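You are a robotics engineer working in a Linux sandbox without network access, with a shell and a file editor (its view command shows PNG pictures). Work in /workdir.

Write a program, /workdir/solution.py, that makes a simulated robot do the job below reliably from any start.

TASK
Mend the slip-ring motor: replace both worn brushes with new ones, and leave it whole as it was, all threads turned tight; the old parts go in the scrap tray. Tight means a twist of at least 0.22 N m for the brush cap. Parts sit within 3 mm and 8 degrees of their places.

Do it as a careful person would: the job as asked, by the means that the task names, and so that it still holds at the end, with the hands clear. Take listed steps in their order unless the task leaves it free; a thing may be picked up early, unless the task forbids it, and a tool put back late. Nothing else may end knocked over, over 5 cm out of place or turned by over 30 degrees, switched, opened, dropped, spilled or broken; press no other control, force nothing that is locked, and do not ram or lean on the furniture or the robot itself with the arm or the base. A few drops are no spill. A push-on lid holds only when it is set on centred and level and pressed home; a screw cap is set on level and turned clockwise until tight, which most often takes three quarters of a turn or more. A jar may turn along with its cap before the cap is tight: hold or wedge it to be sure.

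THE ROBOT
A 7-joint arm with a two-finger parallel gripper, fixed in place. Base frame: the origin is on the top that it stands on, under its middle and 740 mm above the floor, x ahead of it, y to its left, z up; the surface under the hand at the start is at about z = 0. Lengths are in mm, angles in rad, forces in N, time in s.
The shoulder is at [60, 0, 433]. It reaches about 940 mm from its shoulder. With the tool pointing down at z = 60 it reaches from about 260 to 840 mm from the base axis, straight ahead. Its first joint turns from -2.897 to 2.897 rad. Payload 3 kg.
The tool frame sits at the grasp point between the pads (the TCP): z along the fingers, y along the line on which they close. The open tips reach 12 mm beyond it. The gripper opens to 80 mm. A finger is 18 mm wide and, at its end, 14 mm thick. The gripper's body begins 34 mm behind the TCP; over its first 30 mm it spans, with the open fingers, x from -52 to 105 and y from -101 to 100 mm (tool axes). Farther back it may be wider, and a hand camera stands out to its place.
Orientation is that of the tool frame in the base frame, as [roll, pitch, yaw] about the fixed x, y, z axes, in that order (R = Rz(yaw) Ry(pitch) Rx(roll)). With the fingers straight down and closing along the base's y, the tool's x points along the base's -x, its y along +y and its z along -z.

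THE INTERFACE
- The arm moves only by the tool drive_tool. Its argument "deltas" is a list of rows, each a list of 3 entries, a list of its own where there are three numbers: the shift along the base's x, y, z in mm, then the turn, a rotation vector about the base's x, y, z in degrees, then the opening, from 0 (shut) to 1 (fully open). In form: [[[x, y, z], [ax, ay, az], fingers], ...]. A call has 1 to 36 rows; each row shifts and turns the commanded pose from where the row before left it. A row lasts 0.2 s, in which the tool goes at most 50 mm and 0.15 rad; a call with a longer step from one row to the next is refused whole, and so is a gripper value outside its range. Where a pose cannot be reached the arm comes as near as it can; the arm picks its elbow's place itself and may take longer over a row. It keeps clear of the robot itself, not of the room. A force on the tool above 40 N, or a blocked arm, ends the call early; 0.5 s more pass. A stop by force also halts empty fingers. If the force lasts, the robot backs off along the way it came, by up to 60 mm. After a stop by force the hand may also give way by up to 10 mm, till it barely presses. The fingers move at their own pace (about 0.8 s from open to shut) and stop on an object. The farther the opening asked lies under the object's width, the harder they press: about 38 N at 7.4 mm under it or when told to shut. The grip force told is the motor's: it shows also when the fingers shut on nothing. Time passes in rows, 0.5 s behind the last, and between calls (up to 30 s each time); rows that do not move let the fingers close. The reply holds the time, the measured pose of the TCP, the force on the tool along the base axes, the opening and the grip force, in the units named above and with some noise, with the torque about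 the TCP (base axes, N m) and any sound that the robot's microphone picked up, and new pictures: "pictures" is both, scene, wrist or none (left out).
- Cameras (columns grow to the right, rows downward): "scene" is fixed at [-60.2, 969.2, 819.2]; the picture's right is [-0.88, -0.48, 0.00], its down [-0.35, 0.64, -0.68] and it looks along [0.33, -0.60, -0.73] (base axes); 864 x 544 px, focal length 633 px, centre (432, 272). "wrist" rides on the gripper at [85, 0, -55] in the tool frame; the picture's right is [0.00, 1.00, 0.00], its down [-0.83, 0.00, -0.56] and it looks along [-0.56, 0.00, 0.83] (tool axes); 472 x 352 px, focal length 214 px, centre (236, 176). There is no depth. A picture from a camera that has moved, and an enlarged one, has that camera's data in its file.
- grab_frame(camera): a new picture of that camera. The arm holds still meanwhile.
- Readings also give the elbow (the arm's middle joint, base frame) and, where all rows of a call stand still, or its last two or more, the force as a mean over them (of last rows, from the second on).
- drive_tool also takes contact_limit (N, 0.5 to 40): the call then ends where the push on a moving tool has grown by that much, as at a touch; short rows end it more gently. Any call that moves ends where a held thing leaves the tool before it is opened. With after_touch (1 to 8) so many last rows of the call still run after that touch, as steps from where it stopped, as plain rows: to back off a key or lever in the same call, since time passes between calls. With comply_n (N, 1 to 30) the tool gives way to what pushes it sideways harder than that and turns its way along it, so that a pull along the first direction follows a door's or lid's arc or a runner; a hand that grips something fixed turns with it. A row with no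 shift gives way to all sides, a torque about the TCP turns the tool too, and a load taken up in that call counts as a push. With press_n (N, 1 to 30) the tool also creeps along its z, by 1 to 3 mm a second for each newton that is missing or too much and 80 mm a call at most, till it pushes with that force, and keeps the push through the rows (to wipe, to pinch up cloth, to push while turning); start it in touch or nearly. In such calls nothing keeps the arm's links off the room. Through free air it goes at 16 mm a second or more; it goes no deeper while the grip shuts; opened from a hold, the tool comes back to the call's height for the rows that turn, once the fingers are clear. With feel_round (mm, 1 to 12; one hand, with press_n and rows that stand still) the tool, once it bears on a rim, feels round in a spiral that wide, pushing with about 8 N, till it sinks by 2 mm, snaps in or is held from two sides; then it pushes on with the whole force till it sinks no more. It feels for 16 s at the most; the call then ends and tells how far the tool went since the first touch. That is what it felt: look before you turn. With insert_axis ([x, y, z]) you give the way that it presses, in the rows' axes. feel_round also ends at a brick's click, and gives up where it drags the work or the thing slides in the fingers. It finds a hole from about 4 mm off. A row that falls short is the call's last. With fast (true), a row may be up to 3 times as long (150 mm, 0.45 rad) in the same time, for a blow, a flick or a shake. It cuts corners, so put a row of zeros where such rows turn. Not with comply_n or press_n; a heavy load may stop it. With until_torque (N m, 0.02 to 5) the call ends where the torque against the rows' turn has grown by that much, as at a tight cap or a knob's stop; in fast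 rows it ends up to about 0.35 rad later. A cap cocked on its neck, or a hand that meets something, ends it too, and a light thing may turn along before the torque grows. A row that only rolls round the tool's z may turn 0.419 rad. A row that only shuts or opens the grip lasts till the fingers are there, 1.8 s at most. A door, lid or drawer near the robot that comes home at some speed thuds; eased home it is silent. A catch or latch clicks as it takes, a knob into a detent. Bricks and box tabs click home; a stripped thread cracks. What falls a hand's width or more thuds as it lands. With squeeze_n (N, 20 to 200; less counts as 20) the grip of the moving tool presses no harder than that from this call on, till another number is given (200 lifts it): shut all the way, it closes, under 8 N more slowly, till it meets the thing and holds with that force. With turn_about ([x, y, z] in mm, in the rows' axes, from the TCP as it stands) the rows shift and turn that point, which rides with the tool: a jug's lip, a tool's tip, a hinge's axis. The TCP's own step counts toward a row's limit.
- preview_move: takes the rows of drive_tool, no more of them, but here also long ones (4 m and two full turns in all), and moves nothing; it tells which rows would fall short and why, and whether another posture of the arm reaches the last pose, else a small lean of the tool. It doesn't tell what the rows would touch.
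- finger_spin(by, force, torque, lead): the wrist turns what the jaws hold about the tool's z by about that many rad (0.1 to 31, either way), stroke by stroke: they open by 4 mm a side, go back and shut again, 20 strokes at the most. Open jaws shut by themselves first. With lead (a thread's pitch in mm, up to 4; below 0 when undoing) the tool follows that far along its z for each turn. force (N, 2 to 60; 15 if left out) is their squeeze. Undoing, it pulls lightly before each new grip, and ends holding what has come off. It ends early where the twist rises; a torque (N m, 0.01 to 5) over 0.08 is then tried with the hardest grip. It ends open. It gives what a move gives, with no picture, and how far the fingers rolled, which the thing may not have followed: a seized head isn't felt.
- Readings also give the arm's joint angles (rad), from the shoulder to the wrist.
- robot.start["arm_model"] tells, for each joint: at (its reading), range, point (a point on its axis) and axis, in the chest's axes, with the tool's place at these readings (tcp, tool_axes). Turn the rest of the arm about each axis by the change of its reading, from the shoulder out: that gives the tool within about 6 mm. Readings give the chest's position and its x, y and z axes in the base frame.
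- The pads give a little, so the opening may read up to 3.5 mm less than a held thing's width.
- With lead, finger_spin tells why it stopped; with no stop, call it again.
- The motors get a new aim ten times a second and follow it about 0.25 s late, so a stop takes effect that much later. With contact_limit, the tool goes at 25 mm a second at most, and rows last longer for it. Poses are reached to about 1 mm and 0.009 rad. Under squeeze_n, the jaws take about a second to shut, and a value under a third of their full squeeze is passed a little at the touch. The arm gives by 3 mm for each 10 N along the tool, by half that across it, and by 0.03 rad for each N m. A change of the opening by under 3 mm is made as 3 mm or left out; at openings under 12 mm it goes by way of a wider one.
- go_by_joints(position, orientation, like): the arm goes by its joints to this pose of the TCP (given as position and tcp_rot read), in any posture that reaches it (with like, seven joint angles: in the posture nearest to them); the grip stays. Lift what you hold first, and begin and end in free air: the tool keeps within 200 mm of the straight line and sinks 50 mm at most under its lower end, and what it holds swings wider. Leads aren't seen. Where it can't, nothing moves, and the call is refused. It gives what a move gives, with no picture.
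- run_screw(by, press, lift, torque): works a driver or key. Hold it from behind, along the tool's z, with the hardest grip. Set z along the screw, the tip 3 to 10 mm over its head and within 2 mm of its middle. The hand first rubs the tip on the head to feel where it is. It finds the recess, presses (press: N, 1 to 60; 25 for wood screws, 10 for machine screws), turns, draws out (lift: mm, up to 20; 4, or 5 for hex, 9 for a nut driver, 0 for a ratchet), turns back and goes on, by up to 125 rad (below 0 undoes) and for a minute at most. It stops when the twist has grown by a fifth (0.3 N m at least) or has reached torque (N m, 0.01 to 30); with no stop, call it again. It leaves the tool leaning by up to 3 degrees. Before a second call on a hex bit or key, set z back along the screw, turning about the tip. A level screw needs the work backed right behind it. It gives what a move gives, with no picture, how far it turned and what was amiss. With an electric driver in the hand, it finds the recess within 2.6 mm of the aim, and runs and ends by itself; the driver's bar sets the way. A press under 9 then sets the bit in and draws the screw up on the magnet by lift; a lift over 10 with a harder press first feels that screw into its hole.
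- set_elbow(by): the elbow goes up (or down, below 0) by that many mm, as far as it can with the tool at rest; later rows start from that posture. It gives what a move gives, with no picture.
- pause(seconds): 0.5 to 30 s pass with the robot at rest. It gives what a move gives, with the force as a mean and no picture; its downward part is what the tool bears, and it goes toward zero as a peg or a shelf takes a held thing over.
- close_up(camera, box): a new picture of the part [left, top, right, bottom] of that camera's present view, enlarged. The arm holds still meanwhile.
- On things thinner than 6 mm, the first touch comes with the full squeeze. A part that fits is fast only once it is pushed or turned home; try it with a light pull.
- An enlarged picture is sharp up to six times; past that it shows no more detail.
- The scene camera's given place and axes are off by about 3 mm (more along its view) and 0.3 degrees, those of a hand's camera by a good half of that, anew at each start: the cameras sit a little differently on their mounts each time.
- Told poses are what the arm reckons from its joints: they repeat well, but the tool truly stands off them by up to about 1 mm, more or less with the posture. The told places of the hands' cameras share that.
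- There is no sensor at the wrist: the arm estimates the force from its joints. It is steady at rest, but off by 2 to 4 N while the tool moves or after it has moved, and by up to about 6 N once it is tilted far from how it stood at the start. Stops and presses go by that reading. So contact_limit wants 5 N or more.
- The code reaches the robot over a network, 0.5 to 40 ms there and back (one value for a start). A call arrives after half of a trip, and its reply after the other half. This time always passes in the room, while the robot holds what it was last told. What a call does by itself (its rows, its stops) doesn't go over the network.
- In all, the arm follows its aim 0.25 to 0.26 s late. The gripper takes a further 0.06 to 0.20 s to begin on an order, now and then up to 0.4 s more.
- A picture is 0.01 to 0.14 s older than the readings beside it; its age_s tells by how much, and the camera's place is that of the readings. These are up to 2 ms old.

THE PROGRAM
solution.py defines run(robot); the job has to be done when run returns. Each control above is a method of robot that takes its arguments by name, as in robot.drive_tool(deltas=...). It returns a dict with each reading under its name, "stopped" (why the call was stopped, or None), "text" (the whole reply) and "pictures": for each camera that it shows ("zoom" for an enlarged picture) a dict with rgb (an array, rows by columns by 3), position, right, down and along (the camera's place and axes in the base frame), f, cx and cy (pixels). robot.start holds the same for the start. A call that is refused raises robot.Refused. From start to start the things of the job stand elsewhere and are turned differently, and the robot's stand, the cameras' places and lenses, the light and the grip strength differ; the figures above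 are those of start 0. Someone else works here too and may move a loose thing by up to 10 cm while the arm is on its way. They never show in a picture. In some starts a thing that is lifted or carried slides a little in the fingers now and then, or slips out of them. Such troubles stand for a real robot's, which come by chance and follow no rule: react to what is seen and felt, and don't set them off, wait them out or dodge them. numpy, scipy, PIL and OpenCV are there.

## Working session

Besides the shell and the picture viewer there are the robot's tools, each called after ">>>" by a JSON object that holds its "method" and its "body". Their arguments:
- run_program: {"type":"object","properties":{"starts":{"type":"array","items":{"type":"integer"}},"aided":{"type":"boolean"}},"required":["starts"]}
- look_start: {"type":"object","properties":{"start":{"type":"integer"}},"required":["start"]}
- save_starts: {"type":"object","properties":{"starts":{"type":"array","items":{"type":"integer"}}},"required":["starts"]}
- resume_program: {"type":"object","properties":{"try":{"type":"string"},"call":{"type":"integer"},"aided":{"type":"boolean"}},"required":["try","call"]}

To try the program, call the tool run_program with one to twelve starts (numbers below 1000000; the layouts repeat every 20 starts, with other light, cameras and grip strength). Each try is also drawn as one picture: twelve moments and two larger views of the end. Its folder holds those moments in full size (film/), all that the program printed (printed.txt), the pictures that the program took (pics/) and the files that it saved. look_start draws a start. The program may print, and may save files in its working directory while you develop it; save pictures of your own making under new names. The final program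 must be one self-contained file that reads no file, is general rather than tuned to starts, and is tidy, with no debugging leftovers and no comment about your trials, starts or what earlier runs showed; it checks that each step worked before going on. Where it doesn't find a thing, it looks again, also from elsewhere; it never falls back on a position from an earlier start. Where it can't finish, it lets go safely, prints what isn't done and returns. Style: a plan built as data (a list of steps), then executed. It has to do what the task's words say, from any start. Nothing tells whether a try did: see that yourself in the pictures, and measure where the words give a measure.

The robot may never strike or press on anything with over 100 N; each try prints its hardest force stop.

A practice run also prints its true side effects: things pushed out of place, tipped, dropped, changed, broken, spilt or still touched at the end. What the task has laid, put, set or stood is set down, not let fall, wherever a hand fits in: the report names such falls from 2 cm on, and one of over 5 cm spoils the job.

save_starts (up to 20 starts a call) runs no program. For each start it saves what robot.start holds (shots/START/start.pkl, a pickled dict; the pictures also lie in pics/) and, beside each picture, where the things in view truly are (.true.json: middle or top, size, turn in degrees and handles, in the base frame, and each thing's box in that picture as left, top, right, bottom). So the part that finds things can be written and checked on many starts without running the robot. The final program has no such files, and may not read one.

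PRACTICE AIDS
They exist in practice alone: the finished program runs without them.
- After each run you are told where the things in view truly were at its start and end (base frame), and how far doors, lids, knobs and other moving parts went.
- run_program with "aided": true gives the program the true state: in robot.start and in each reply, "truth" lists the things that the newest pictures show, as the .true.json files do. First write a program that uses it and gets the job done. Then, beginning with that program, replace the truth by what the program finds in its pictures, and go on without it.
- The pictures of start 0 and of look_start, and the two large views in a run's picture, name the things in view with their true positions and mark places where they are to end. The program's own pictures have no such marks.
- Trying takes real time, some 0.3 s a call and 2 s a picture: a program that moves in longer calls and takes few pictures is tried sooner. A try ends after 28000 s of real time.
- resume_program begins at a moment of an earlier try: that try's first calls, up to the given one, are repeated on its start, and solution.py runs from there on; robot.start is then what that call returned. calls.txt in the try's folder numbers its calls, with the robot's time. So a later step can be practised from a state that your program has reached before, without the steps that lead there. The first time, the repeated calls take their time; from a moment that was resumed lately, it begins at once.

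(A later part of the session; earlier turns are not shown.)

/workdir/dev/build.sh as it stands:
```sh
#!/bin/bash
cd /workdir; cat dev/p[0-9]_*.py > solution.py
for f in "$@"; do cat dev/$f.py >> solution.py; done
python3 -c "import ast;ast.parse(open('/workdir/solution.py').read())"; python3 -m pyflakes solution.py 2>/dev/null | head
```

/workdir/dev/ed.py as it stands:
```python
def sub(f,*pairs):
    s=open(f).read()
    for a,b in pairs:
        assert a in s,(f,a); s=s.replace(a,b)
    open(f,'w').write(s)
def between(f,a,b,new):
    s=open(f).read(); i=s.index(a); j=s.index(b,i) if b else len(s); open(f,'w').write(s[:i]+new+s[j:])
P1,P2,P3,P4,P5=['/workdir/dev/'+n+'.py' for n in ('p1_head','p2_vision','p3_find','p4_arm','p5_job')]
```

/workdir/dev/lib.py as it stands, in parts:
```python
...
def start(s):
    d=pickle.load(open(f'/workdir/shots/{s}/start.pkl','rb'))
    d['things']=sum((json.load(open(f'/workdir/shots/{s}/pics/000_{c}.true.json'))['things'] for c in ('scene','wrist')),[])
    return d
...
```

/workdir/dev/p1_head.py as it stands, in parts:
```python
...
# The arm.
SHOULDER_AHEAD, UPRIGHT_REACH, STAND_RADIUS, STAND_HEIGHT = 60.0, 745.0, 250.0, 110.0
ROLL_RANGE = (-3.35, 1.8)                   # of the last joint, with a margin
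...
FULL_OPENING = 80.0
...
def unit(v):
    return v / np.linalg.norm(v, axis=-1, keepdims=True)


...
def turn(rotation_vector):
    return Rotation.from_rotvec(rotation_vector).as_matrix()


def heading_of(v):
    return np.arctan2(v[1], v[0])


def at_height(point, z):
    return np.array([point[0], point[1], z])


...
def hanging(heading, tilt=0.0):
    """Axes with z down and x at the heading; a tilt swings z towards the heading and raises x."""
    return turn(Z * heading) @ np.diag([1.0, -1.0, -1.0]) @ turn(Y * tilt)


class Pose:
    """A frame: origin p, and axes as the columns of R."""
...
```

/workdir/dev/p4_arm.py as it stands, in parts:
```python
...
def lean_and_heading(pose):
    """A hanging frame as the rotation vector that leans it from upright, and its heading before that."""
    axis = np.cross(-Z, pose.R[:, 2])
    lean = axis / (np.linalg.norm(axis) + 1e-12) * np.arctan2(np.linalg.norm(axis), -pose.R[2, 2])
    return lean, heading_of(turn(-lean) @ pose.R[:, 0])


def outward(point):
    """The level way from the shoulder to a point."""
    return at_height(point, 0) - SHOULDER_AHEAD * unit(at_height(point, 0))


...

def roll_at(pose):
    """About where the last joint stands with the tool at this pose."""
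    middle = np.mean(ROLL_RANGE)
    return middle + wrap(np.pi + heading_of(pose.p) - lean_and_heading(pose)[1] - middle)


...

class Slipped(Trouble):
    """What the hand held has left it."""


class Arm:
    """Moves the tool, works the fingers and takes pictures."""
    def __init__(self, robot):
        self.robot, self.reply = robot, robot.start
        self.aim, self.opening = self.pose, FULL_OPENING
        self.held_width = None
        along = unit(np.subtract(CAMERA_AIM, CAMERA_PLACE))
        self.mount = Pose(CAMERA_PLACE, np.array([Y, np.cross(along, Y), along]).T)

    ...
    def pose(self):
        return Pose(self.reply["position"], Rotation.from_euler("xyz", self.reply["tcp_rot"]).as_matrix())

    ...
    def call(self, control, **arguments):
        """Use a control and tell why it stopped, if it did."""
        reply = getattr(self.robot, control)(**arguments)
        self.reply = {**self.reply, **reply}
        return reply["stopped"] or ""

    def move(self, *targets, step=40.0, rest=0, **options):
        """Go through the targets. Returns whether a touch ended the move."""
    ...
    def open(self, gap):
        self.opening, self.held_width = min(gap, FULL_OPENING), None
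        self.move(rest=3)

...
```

```bash
cd /workdir; for s in 2 3 5 6 7 8; do echo == $s; grep -v "look grab\|close_up" runs/020_start$s/log.txt | sed 's/  */ /g' | grep -E "fit_brush/feel|fit_brush p.*n5|FIT brush.*in tool" | cut -c1-190; done
```

```text
== 2
 FIT brush_shape v14 q0.80 p[260.24 340.26 207.92] h-90.2 moved[ 0.38 -0. 0.03] [ 0.22 -0. 0. ] in tool [ 0.45 -0.15 -3.62] [0.09 0.01 0.04] | new brush [260.0, 340.0, 185.0] yaw -90.0 tilt 
#68 182.4 fit_brush/feel/shift p[360.4 390.3 171.4] h-90.0 l[0.17 0.09] n13 e[-0.06 0.07 30.34] F[0.0, -0.5, -0.5] M-0.23 g15.4/37.9 q[-1.15 2.15 -1.34] stopped in row 5: the force on the to
#69 189.6 fit_brush p[359.9 389.8 145.8] h-89.6 l[ 0.86 -0.49] n5 e[ -0.56 -0.43 -25.6 ] F[-0.5, 0.7, -0.9] M-0.15 g15.4/37.8 q[-1.2 2.23 -1.41] stopped in row 5: it sank and bears again, or
 FIT brush_shape v18 q0.95 p[259.75 339.77 207.62] h-90.4 moved[ 0.11 -0. 0.85] [-0.04 0. 0. ] in tool [ 0.43 -0.24 -4.42] [0.21 0.21 0.33] | new brush [260.0, 339.0, 184.0] yaw -90.0 tilt 1
#88 216.3 fit_brush/feel/shift p[359.7 370.6 143.6] h-89.5 l[0.4 0.09] n13 e[-0.26 0.38 2.84] F[-0.1, 0.8, 0.9] M0.14 g15.1/38.3 q[-1.22 2.23 -1.44] stopped in row 13: the force on the tool 
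== 3
 FIT brush_shape v14 q0.88 p[260.43 289.97 207.31] h-89.7 moved[0.06 0. 0.6 ] [0.08 0. 0. ] in tool [-0.37 -0.04 -4.11] [-0.03 -0.19 -0.13] | new brush [260.0, 290.0, 184.0] yaw -90.0 tilt 0
#67 177.3 fit_brush/feel/shift p[360.1 339.4 144.5] h-89.8 l[ 0. -0.09] n13 e[0.05 0.37 2.49] F[-2.6, 0.0, 1.7] M0.0 g15.1/38.1 q[ 0.33 0.42 -0.33] stopped in row 13: the force on the tool c
 FIT brush_shape v18 q0.87 p[260.54 289.89 207.2 ] h-89.5 moved[0.37 0. 0.29] [ 0.24 0. -0. ] in tool [ 0.5 -0.03 -3.5 ] [-0.09 -0.35 -0.24] | new brush [260.0, 290.0, 184.0] yaw -90.0 tilt 
#86 204.1 fit_brush/feel/shift p[360.6 320.2 145.2] h-90.2 l[-0.11 0.03] n13 e[0.33 0.92 3.1 ] F[-0.3, -0.5, 0.6] M-0.13 g15.2/37.8 q[ 0.13 0.56 -0.24] stopped in row 13: the force on the to
== 5
 FIT brush_shape v14 q0.96 p[260.09 239.79 206.73] h-90.1 moved[0.25 0. 0.47] [ 0.14 -0. 0. ] in tool [ 0.02 0.01 -3.43] [-0.02 -0.25 0.06] | new brush [260.0, 240.0, 184.0] yaw -90.0 tilt 0
#67 175.2 fit_brush/feel/shift p[360.1 289.6 144.7] h-90.1 l[-0.11 -0.02] n13 e[ 0.17 -0.03 2.82] F[0.0, -1.0, 1.1] M0.02 g15.4/26.0 q[ 0.13 0.5 -0.31] stopped in row 13: the force on the to
 FIT brush_shape v18 q0.94 p[259.78 239.33 207.17] h-89.9 moved[ 0.2 -0. 0.5] [ 0.03 -0. -0. ] in tool [ 0.06 -0.28 -3.77] [ 0.09 0.09 -0.09] | new brush [260.0, 239.0, 184.0] yaw -90.0 tilt
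#86 201.6 fit_brush/feel/shift p[359.5 269.7 144.1] h-90.0 l[0.11 0.09] n13 e[-0.41 0.17 3.02] F[0.0, -0.2, 0.6] M0.07 g15.2/25.7 q[-0.03 0.6 -0.26] stopped in row 13: the force on the tool 
== 6
 FIT brush_shape v14 q0.91 p[259.24 240.45 207.45] h-90.0 moved[ 0.41 -0. 0.16] [-0.21 0. -0. ] in tool [-0.05 -0.35 -3.54] [-0.32 0.1 -0.15] | new brush [259.0, 240.0, 184.0] yaw -90.0 tilt
#67 178.5 fit_brush/feel/shift p[359.8 290.7 144.7] h-90.5 l[-0.12 -0.2 ] n13 e[-0.05 0.12 3.21] F[1.2, -0.3, 1.5] M0.08 g15.3/27.1 q[-1.41 2.36 -1.49] stopped in row 13: the force on the to
 FIT brush_shape v18 q0.85 p[259.55 240.65 206.9 ] h-90.2 moved[ 0.39 -0. 0.03] [-0.03 0. -0. ] in tool [-0.05 -0.26 -3.3 ] [ 0.09 0.14 -0.11] | new brush [259.0, 240.0, 184.0] yaw -90.0 til
#86 205.5 fit_brush/feel/shift p[360.1 270.4 145.1] h-90.4 l[0.17 0.09] n13 e[-0.01 0.15 3.14] F[0.8, -1.4, 2.1] M0.1 g15.4/26.8 q[-1.3 2.24 -1.62] stopped in row 13: the force on the tool c
== 7
 FIT brush_shape v14 q0.88 p[159.88 390.11 206.63] h-90.4 moved[ 0.31 -0. 0.15] [ 0.1 -0. -0. ] in tool [ 0.09 -0.08 -3.13] [-0.09 -0.38 0.08] | new brush [160.0, 390.0, 183.0] yaw -90.0 til
#68 186.8 fit_brush/feel/shift p[260.4 440.3 144.9] h-90.2 l[-0.29 0.02] n13 e[0.18 0.31 3.35] F[-0.4, 0.3, 0.0] M0.0 g15.1/41.5 q[-1.01 2.27 -1.12] stopped in row 13: the force on the tool 
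 FIT brush_shape v18 q0.87 p[159.43 389.13 207.59] h-90.0 moved[ 0.16 -0. 0.46] [ 0.28 -0. -0. ] in tool [ 0.27 -0.02 -3.69] [ 0.03 -0.28 -0.03] | new brush [159.0, 390.0, 184.0] yaw -90.0 t
#87 213.4 fit_brush/feel/shift p[260.1 420.4 144.4] h-90.0 l[0. 0.03] n13 e[-0.02 0.33 3.12] F[-1.6, -0.4, -0.7] M0.07 g15.1/41.4 q[-1. 2.27 -1.17] stopped in row 13: the force on the tool c
== 8
 FIT brush_shape v14 q0.87 p[209.57 388.96 208.29] h-89.4 moved[-0.24 -0. 0.63] [ 0.12 0. -0. ] in tool [ 0.45 0.05 -3.99] [ 0.26 -0.12 -0.06] | new brush [210.0, 389.0, 185.0] yaw -90.0 til
#68 191.1 fit_brush/feel/shift p[308.9 440.2 144. ] h-89.6 l[0.4 0.32] n13 e[0.12 0.21 2.7 ] F[-3.9, -2.8, 0.4] M0.2 g15.0/36.8 q[-1.12 2.27 -1.22] stopped in row 13: the force on the tool c
```

```bash
cd /workdir; cat > /tmp/a.py <<'E'
exec(open('dev/lib.py').read())
d=start(0); print(d['arm_model']); print([k for k in d])
for s in range(0,40,3):
    d=start(s); print(s,d['arm_model']['joints'][1]['point'] if 'joints' in d['arm_model'] else '',d['chest position'],d['position'],d['joint angles'])
E
python3 /tmp/a.py | cut -c1-1500; grep -v "look grab\|close_up\|FIT\|SEARCH" runs/020_start5/log.txt | sed 's/  */ /g' | sed -E 's/ l\[.*\] (n[0-9]+ e)?.*(q\[.*\]).*/ \2/' | awk 'NR%2==0' | cut -c1-120
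```

```text
{'at': [0.84736, -0.32812, 0.04276, 2.6735, 0.01972, 0.79639, 0.87371], 'range': [[-2.86234, 2.86234], [-1.72788, 1.72788], [-2.86234, 2.86234], [0.10472, 3.03687], [-2.86234, 2.86234], [-0.57596, 3.12414], [-3.64774, 2.07694]], 'point': [[60.0, 0.0, 0.0], [60.0, 0.0, 0.0], [-7.4, -76.3, 299.2], [41.6, -15.5, 325.7], [253.4, 240.2, 116.0], [253.4, 240.2, 116.0], [309.9, 307.7, 9.0]], 'axis': [[0.0, 0.0, 1.0], [-0.7495, 0.662, 0.0], [-0.2133, -0.2415, 0.9467], [-0.7756, 0.6311, -0.0138], [0.4584, 0.5481, -0.6996], [-0.7668, 0.6419, 0.0004], [-0.0007, -0.0002, -1.0]], 'slides': [False, False, False, False, False, False, False], 'tcp': [309.8, 307.7, -91.0], 'tool_axes': [[-1.0, -0.0002, 0.0007], [-0.0002, 1.0, -0.0002], [-0.0007, -0.0002, -1.0]]}
['stopped', 'text', 'clock', 'position', 'tcp_rot', 'contact_force', 'moment', 'finger_gap', 'grip_force', 'joint angles', 'elbow', 'chest position', 'chest axes', 'pictures', 'arm_model', 'things']
0  [0.1, -0.2, 433.1] [309.8, 307.8, 341.9] [0.846, -0.328, 0.042, 2.674, 0.019, 0.796, 0.874]
3  [-0.0, 0.0, 432.8] [134.7, 514.2, 395.8] [1.379, -0.045, 0.049, 2.22, 0.0, 0.965, 1.426]
6  [-0.0, -0.1, 433.0] [424.9, 135.8, 332.4] [0.323, -0.332, 0.033, 2.705, 0.017, 0.768, 0.344]
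9  [-0.1, 0.0, 433.1] [458.1, 294.0, 383.0] [0.579, -0.099, 0.056, 2.316, 0.007, 0.925, 0.632]
12  [0.0, -0.0, 433.2] [277.7, 304.8, 378.4] [0.932, -0.468, 0.021, 2.69, 0.012, 0.922, 0.942]
15  [0.1, 0.1, 433.0] [136.1, 370.4, 329.7] [1.344, -0.361, 0.026, 2.742, 0.012, 0.761, 1.358]
18  [-0.1, -0.1, 433.0] [395.2, -273.8, 431.1] [-0.028, -0.424, -0.611, 2.431, -0.271, 1.079, -0.464]
21  [-0.1, -0.0, 432.9] [98.0, 506.4, 338.6] [1.478, 0.003, 0.017, 2.323, 0.0, 0.815, 1.497]
24  [-0.0, -0.0, 433.0] [484.3, 155.6, 361.0] [0.319, -0.192, 0.031, 2.482, 0.009, 0.852, 0.346]
27  [-0.2, -0.1, 432.8] [239.2, 477.1, 359.8] [1.189, -0.024, 0.023, 2.295, 0.0, 0.873, 1.213]
30  [-0.0, 0.0, 432.9] [470.8, 116.6, 346.8] [0.246, -0.243, 0.031, 2.574, 0.01, 0.808, 0.269]
33  [-0.1, -0.0, 433.0] [516.2, -51.8, 382.9] [-0.059, -0.204, -0.052, 2.433, -0.014, 0.913, -0.103]
36  [0.1, 0.0, 433.1] [352.8, -276.4, 337.8] [-0.745, -0.298, -0.012, 2.658, -0.003, 0.784, -0.754]
39  [-0.1, 0.1, 433.0] [481.8, -50.7, 353.1] [-0.119, -0.258, 0.0, 2.573, 0.0, 0.831, -0.119]
#5 7.5 take_cap_off/see_cap/hover/travel p[358.9 336.5 196.9] h-90.0 q[ 0.61 0.22 -0.65]
#8 10.2 take_cap_off/grip_cap/travel p[360.6 279.7 184.2] h-90.0 q[ 0.54 0.19 -0.75]
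#10 13.8 take_cap_off/grip_cap/feel/shift p[359.7 280.3 139. ] h-90.0 q[ 0.59 0.12 -0.67]
#12 77.1 take_cap_off/spin p[359.8 279.3 148.4] h100.4 q[-0.34 0.89 -3.4 ]
#14 79.6 take_cap_off/shift p[359.8 279.2 194.3] h100.4 q[-0.61 1.2 -3.53]
#16 87.4 take_cap_off/feel/shift p[160.5 309.8 20. ] h60.1 q[ 0.77 0.19 -1.35]
#18 90.2 take_cap_off/shift p[160.1 310.1 79.5] h60.0 q[ 0.81 0.16 -1.69]
#21 97.9 scrap_brush/grip_brush/open p[359.4 339.9 184.6] h-89.8 q[ 0.37 0.43 -0.52]
#23 100.3 scrap_brush/grip_brush p[359.5 270. 164.7] h-89.9 q[ 0.3 0.36 -0.59]
#25 103.5 scrap_brush/grip_brush/grip p[359.8 270.3 144.7] h-89.9 q[ 0.36 0.28 -0.52]
#27 109.4 scrap_brush/find/hover/travel p[332.7 609. 200.5] h-60.4 q[ 0.7 0.51 -0.65]
#30 113.0 scrap_brush p[329.3 625.2 74. ] h-29.9 q[ 0.74 0.48 -1.09]
#32 117.2 scrap_brush/open p[329.8 625.5 48.4] h-29.9 q[ 0.76 0.46 -1.09]
#34 121.6 scrap_brush/see_holder/hover/travel p[360. 339.7 185.2] h-89.8 q[ 0.33 0.47 -0.5 ]
#37 124.5 scrap_brush/grip_brush/travel p[360.1 289. 176.9] h-90.3 q[ 0.25 0.45 -0.58]
#39 127.3 scrap_brush/grip_brush/feel/shift p[359.5 289.3 145.3] h-90.2 q[ 0.34 0.33 -0.47]
#41 131.6 scrap_brush/grip_brush/feel/shift p[359.7 289.4 177. ] h-90.2 q[ 0.27 0.44 -0.57]
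#44 139.1 scrap_brush/travel p[329.9 589.4 103.4] h59.8 q[ 0.47 0.74 -2.51]
#46 143.0 scrap_brush/feel/shift p[330.3 589.5 49.2] h60.2 q[ 0.52 0.68 -2.5 ]
#48 145.7 scrap_brush/shift p[330.1 588.1 99.2] h60.2 q[ 0.47 0.74 -2.52]
#51 153.7 fit_brush/see_new_brush/find/hover/travel p[370.8 86.7 200.1] h-119.7 q[-0.05 0.36 -0.86]
#55 157.5 fit_brush/grip_brush/open p[368.4 153.8 85.1] h-90.0 q[ 0.43 -0.11 -0.62]
#57 159.7 fit_brush/grip_brush p[369.8 131.6 66.6] h-90.0 q[ 0.45 -0.18 -0.65]
#59 163.2 fit_brush/grip_brush/grip p[369.9 131.7 47. ] h-90.1 q[ 0.49 -0.21 -0.65]
#61 168.4 fit_brush/see_held_brush/travel p[260.1 239.8 203.3] h-90.1 q[ 0.15 0.86 -1. ]
#65 171.2 fit_brush p[360.3 290. 186.7] h-90.0 q[-0.03 0.72 -0.5 ]
#67 175.2 fit_brush/feel/shift p[360.1 289.6 144.7] h-90.1 q[ 0.13 0.5 -0.31]
#69 177.6 fit_brush/shift p[360.2 289.2 184.3] h-90.0 q[-0.02 0.7 -0.49]
#72 182.6 fit_brush/see_new_brush/hover/travel p[371. 113.1 85. ] h-90.0 q[ 0.34 -0.17 -0.6 ]
#75 185.1 fit_brush/grip_brush/travel p[369.5 87.9 79.2] h-90.0 q[ 0.35 -0.24 -0.64]
#77 187.9 fit_brush/grip_brush/feel/shift p[369.4 88.1 46.3] h-90.0 q[ 0.44 -0.3 -0.64]
#79 191.9 fit_brush/grip_brush/feel/shift p[369.8 88.1 78.5] h-90.0 q[ 0.35 -0.24 -0.64]
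#82 196.6 fit_brush/travel p[360. 269.7 197.8] h-90.0 q[-0.31 0.96 -0.55]
#85 198.3 fit_brush p[360.5 269.5 179. ] h-90.0 q[-0.2 0.81 -0.43]
#87 202.9 fit_brush/open p[359.5 269.7 144.1] h-90.0 q[-0.03 0.6 -0.26]
#89 205.5 screw_cap_on/see_holder/hover/travel p[359.8 339.5 184.8] h-90.0 q[-0.03 0.78 -0.3 ]
#93 210.9 screw_cap_on/see_cap/hover/travel p[133.7 357.1 77.9] h-59.9 q[-1.04 2.69 -1.81]
#96 215.9 screw_cap_on/grip_cap/travel p[160.5 312.5 73.2] h30.1 q[-1.29 2.86 -3.65]
TROUBLE screw_cap_on/grip_cap ('the arm does not reach its aim',)
```

```bash
cd /workdir; cat > dev/x1.py <<'E'


def run(robot):
    np.set_printoptions(precision=2, suppress=True)
    arm = Arm(robot)
    def show(tag): print(tag, arm.reply["clock"], arm.pose.p, np.array(arm.reply["joint angles"]), arm.reply["elbow"])
    def up(): 
        st = arm.call("set_elbow", by=200); show("elbow " + st[:60])
    for p, h in (((360, 290, 300), -90), ((360, 290, 300), 100), ((330, 600, 300), -30), ((330, 600, 300), 60), ((260, 240, 250), -90), ((160, 310, 200), 30), ((420, 100, 200), -90)):
        arm.move(Pose(p, hanging(np.radians(h))), rest=1); show("moved")
        up()
    print(arm.reply["text"][:300])
    arm.move(Pose((360, 290, 300), hanging(np.radians(100))), rest=1); show("moved")
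    q = arm.reply["joint angles"]
    st = arm.call("go_by_joints", position=arm.reply["position"], orientation=arm.reply["tcp_rot"], like=[q[0] + q[2], q[1], 0, q[3], 0, q[5], q[6]]); show("joints " + st)
    print(arm.reply["text"][:300])
    r = robot.preview_move(deltas=[[[400, 400, 0], [0, 0, 0], 1]]); print({k: v for k, v in r.items() if k != "pictures"})
E
dev/build.sh x1
```

```text
(no output)
```

>>> {"method": "run_program", "body": {"starts": [5]}}

```text
start 5: the program ran to its end; ended at 42 s after 17 calls; force stops 0; side effects: none; picture: runs/021_start5/film.png
truly, at the start (base frame, mm): new brush middle [370.0, 132.0, 27.0], turned -90.0 degrees; new brush middle [370.0, 88.0, 27.0], turned -90.0 degrees; brush cap middle [360.0, 280.0, 135.0], turned -90.0 degrees; scrap tray top [330.0, 610.0, 6.0], turned -90.0 degrees; leaflet middle [614.0, 256.0, 133.0], turned -84.0 degrees
truly, at the end (base frame, mm): new brush middle [370.0, 132.0, 27.0], turned -90.0 degrees; new brush middle [370.0, 88.0, 27.0], turned -90.0 degrees; brush cap middle [360.0, 280.0, 135.0], turned -90.0 degrees; scrap tray top [330.0, 610.0, 6.0], turned -90.0 degrees; leaflet middle [614.0, 256.0, 133.0], turned -84.0 degrees; scrap tray middle [330.0, 610.0, 20.0], turned -90.0 degrees
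moved 3.1 [360.2 290.2 299.4] [ 0.55 -0.17  0.22  2.65  0.05  0.67 -0.84] [72.1, 28.9, 757.9]
elbow  3.9 [360.3 290.  299.4] [ 0.55 -0.17  0.22  2.65  0.06  0.67 -0.84] [72.1, 28.9, 757.9]
moved 9.1 [360.4 290.2 299.3] [ 0.24 -0.19  0.55  2.64  0.16  0.67  2.05] [58.0, 43.9, 756.7]
elbow  9.9 [360.3 290.3 299.2] [ 0.24 -0.19  0.55  2.64  0.16  0.67  2.05] [58.0, 43.9, 756.7]
moved 16.4 [331.2 601.1 300. ] [ 0.46  0.64  0.81  1.73 -0.54  1.01 -1.14] [244.1, 157.1, 652.0]
elbow  18.0 [331.4 600.7 299.9] [ 1.02  0.48  0.14  1.76 -0.08  0.91 -1.41] [163.9, 191.0, 676.1]
moved 21.1 [330.9 600.6 299.9] [ 0.79  0.51  0.41  1.75 -0.24  0.93 -2.89] [192.1, 178.9, 672.0]
elbow  21.9 [330.9 600.6 299.9] [ 0.79  0.51  0.41  1.75 -0.24  0.93 -2.89] [192.1, 178.9, 672.0]
moved 26.4 [261.5 240.  250.1] [ 0.68 -0.35  0.25  2.99  0.18  0.49 -0.82] [23.0, -4.1, 757.0]
elbow  27.2 [261.5 240.  250.1] [ 0.68 -0.35  0.25  2.99  0.18  0.49 -0.82] [23.0, -4.1, 757.0]
moved 30.9 [160.7 310.9 200.7] [ 1.17 -0.09  0.1   2.95  0.03  0.27 -2.43] [73.8, 52.9, 754.9]
elbow  31.8 [160.8 310.8 200.7] [ 1.17 -0.09  0.1   2.96  0.03  0.27 -2.43] [73.8, 52.9, 754.9]
moved 35.5 [420.4 100.4 200.9] [ 0.46  0.02 -0.19  2.81  0.01  0.31 -1.3 ] [145.1, 25.1, 746.8]
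elbow  36.3 [420.2 100.6 200.9] [ 0.46  0.02 -0.19  2.81  0.01  0.31 -1.3 ] [145.1, 25.1, 746.8]
clock: 36.3
position: [420.2, 100.6, 200.9]
tcp_rot: [-3.14, -0.002, -1.572]
contact_force: [-0.1, -0.5, -0.6]
moment: [0.11, 0.02, -0.09]
finger_gap: 80.0
grip_force: 0.1
joint angles: [0.464, 0.019, -0.188, 2.808, 0.007, 0.314, -1.3]
elbow: [145.1, 25.1, 746.8]
out of reach, approached as far as t
moved 41.4 [360.2 289.1 299.8] [ 0.36 -0.19  0.41  2.65  0.13  0.67  2.07] [62.9, 36.8, 758.1]
joints  42.1 [360.4 288.9 299.8] [ 0.36 -0.19  0.41  2.65  0.12  0.67  2.07] [62.9, 36.8, 758.1]
clock: 42.1
position: [360.4, 288.9, 299.8]
tcp_rot: [3.14, -0.002, 1.747]
contact_force: [0.0, -0.4, -0.9]
moment: [0.08, 0.07, 0.08]
finger_gap: 80.0
grip_force: 0.0
joint angles: [0.365, -0.187, 0.415, 2.649, 0.122, 0.667, 2.07]
elbow: [62.9, 36.8, 758.1]
chest position: [-0.0, 0.1, 432.9]
chest 
{'stopped': None, 'text': 'would fall short: row 1 (row 1: joint 7 at its end (1 is at the shoulder); short by 180.0 mm and 0.0 rad; no clear posture reaches the last pose from here)', 'would fall short': 'row 1 (row 1: joint 7 at its end (1 is at the shoulder); short by 180.0 mm and 0.0 rad; no clear posture reaches the last pose from here)'}
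```

```bash
cd /workdir; cat > /tmp/e.py <<'E'
exec(open('dev/ed.py').read())
between(P4,'def outward','def roll_at','')
sub(P4,('class Slipped','''class Joints:
    """The arm's kinematics."""

    def __init__(self, start):
        model = start["arm_model"]
        chest = Pose(start["chest position"], np.transpose(start["chest axes"]))
        self.angles, self.limits = np.array(model["at"]), np.array(model["range"])
        self.points, self.axes = chest(model["point"]), np.array(model["axis"]) @ chest.R.T
        self.tool = chest @ Pose(model["tcp"], np.transpose(model["tool_axes"]))

    def forward(self, angles):
        """The tool's pose, and a point on each joint's axis and that axis."""
        link, points, axes = Pose(0 * Z), [], []
        for point, axis, rotation in zip(self.points, self.axes, turn(self.axes * (angles - self.angles)[:, None])):
            points.append(link(point))
            axes.append(link.R @ axis)
            link = link @ Pose(point - rotation @ point, rotation)
        return link @ self.tool, np.array(points), np.array(axes)

    def posture(self, target):
        """The angles that reach a pose with the elbow straight up, or None if the arm cannot or hardly can."""
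        angles = np.array([heading_of(target.p - self.points[0]), 0.3, 0, 2.0, 0, 0.9, roll_at(target)])
        free = np.arange(7) != 2
        for _ in range(30):
            tool, points, axes = self.forward(angles)
            miss = np.r_[target.p - tool.p, 300 * Rotation.from_matrix(target.R @ tool.R.T).as_rotvec()]
            if np.linalg.norm(miss) < 0.5:
                room = np.minimum(angles - self.limits[:, 0], self.limits[:, 1] - angles)
                return angles if (room > JOINT_MARGINS).all() and angles[3] > LEAST_BEND else None
            slopes = np.hstack([np.cross(axes, tool.p - points), 300 * axes])[free]
            step = np.linalg.solve(slopes @ slopes.T + 100 * np.eye(6), slopes @ miss)
            angles[free] += step / max(1, np.abs(step).max() / 0.4)
        return None

    def within_reach(self, point, heading):
        """The tool at a point, upright or leaning out as far as it needs to get there."""
        axis = np.cross(unit(at_height(point - self.points[0], 0)), Z)
        poses = [Pose(point, turn(np.radians(lean) * axis) @ hanging(heading)) for lean in range(0, 36, 5)]
        return next((pose for pose in poses if self.posture(pose) is not None), poses[0])


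class Slipped'''),
('self.aim, self.opening = self.pose, FULL_OPENING\n','self.joints = Joints(robot.start)\n        self.aim, self.opening = self.pose, FULL_OPENING\n'))
sub(P1,('SHOULDER_AHEAD, UPRIGHT_REACH, STAND_RADIUS, STAND_HEIGHT = 60.0, 745.0, 250.0, 110.0','STAND_RADIUS, STAND_HEIGHT = 250.0, 110.0\nJOINT_MARGINS, LEAST_BEND = (0.1, 0.1, 0.1, 0.03, 0.1, 0.1, 0.2), 0.8'))
E
python3 /tmp/e.py; cat > /tmp/a.py <<'E'
exec(open('dev/lib.py').read())
import time
J=Joints(start(5))
t0=time.time()
for p,h,t in (((360,290,300),-90,0),((330.9,600.6,299.9),60,0),((160.8,310.8,200.7),30,0),((280,760,50),-90,0),((230,760,200),-90,0),((200,340,20),-150,0),((160,310,20),30,0),((300,0,50),180,0),((450,200,16),-90,38),((450,200,74),-90,-52),((450,200,74),90,-52),((450,200,74),0,-52),((450,200,74),180,-52)):
    P=Pose(p,hanging(np.radians(h),np.radians(t))); q=J.posture(P); W=J.within_reach(np.array(p),np.radians(h))
    print(p,h,t,q,roll_at(P),np.degrees(lean_and_heading(W)[0]))
print(time.time()-t0)
for q in ([0.46,0.64,0.81,1.73,-0.54,1.01,-1.14],[0.24,-0.19,0.55,2.64,0.16,0.67,0.5],[-0.31,0.2,0.96,2.5,-0.2,0.5,-.55],[-0.6,0.3,1.3,2.4,-0.3,0.5,-.55],[-1.04,.3,2.69,2.8,-0.1,.2,-1.8]):
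    q=np.array(q); T=J.forward(q)[0]; n=J.posture(T); print(T.p,n)
    if n is not None: print('  dev',np.abs([J.forward(q+t*(n-q))[0].p-T.p for t in np.linspace(0,1,9)]).max(0))
E
python3 /tmp/a.py
```

```text
(360, 290, 300) -90 0 [ 0.77 -0.17  0.    2.65 -0.    0.66 -0.8 ] -0.8926770190458498 [ 0. -0.  0.]
(330.9, 600.6, 299.9) 60 0 [ 1.15  0.47  0.    1.76  0.    0.91 -3.04] -3.1215654348699515 [ 0. -0.  0.]
(160.8, 310.8, 200.7) 30 0 [ 1.26 -0.09  0.    2.95  0.    0.27 -2.41] -2.571845515750621 [ 0. -0.  0.]
(280, 760, 50) -90 0 None -0.35299038782690995 [ 9.61 -2.78  0.  ]
(230, 760, 200) -90 0 [ 1.35  1.04  0.    1.03  0.    1.07 -0.22] -0.29386933503246626 [ 0. -0.  0.]
(200, 340, 20) -150 0 [ 1.18  0.71  0.    2.62  0.   -0.18  0.66] 0.5154734839377934 [ 0. -0.  0.]
(160, 310, 20) 30 0 [ 1.26  0.71  0.    2.72 -0.   -0.29 -2.41] -2.570862521866902 [ 0. -0.  0.]
(300, 0, 50) 180 0 None -1.1102230246251565e-16 [ 0. -0.  0.]
(450, 200, 16) -90 38 [ 0.61  0.82  0.    2.1  -0.77  0.81 -0.25] -1.1525719972156678 [ 0. -0.  0.]
(450, 200, 74) -90 -52 [ 0.24  0.63  0.    2.38  1.7   0.88 -2.97] -1.1525719972156678 [ 0. -0.  0.]
(450, 200, 74) 90 -52 None 1.9890206563741262 [ 0. -0.  0.]
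(450, 200, 74) 0 -52 [ 0.36  0.85  0.    1.84  0.29  1.34 -2.98] -2.7233683240105635 [ 0. -0.  0.]
(450, 200, 74) 180 -52 None 0.4182243295792286 [ 0. -0.  0.]
0.06506752967834473
[332.1  601.03 300.2 ] [ 1.15  0.47  0.    1.75 -0.    0.91 -1.46]
  dev [ 9.24  6.11 28.53]
[360.18 292.92 299.26] [ 0.77 -0.16  0.    2.64  0.    0.66  0.62]
  dev [0.35 0.75 2.99]
[425.87 306.17 243.99] [ 0.69  0.11  0.    2.5   0.14  0.49 -0.79]
  dev [ 3.57  4.15 12.35]
[448.32 360.93 301.88] [ 0.74  0.08  0.    2.4   0.28  0.5  -0.96]
  dev [ 8.78  8.61 38.61]
[  0.15 443.02 339.91] [ 1.74 -0.27  0.    2.79  0.34  0.21 -2.11]
  dev [ 23.58  40.36 118.34]
```

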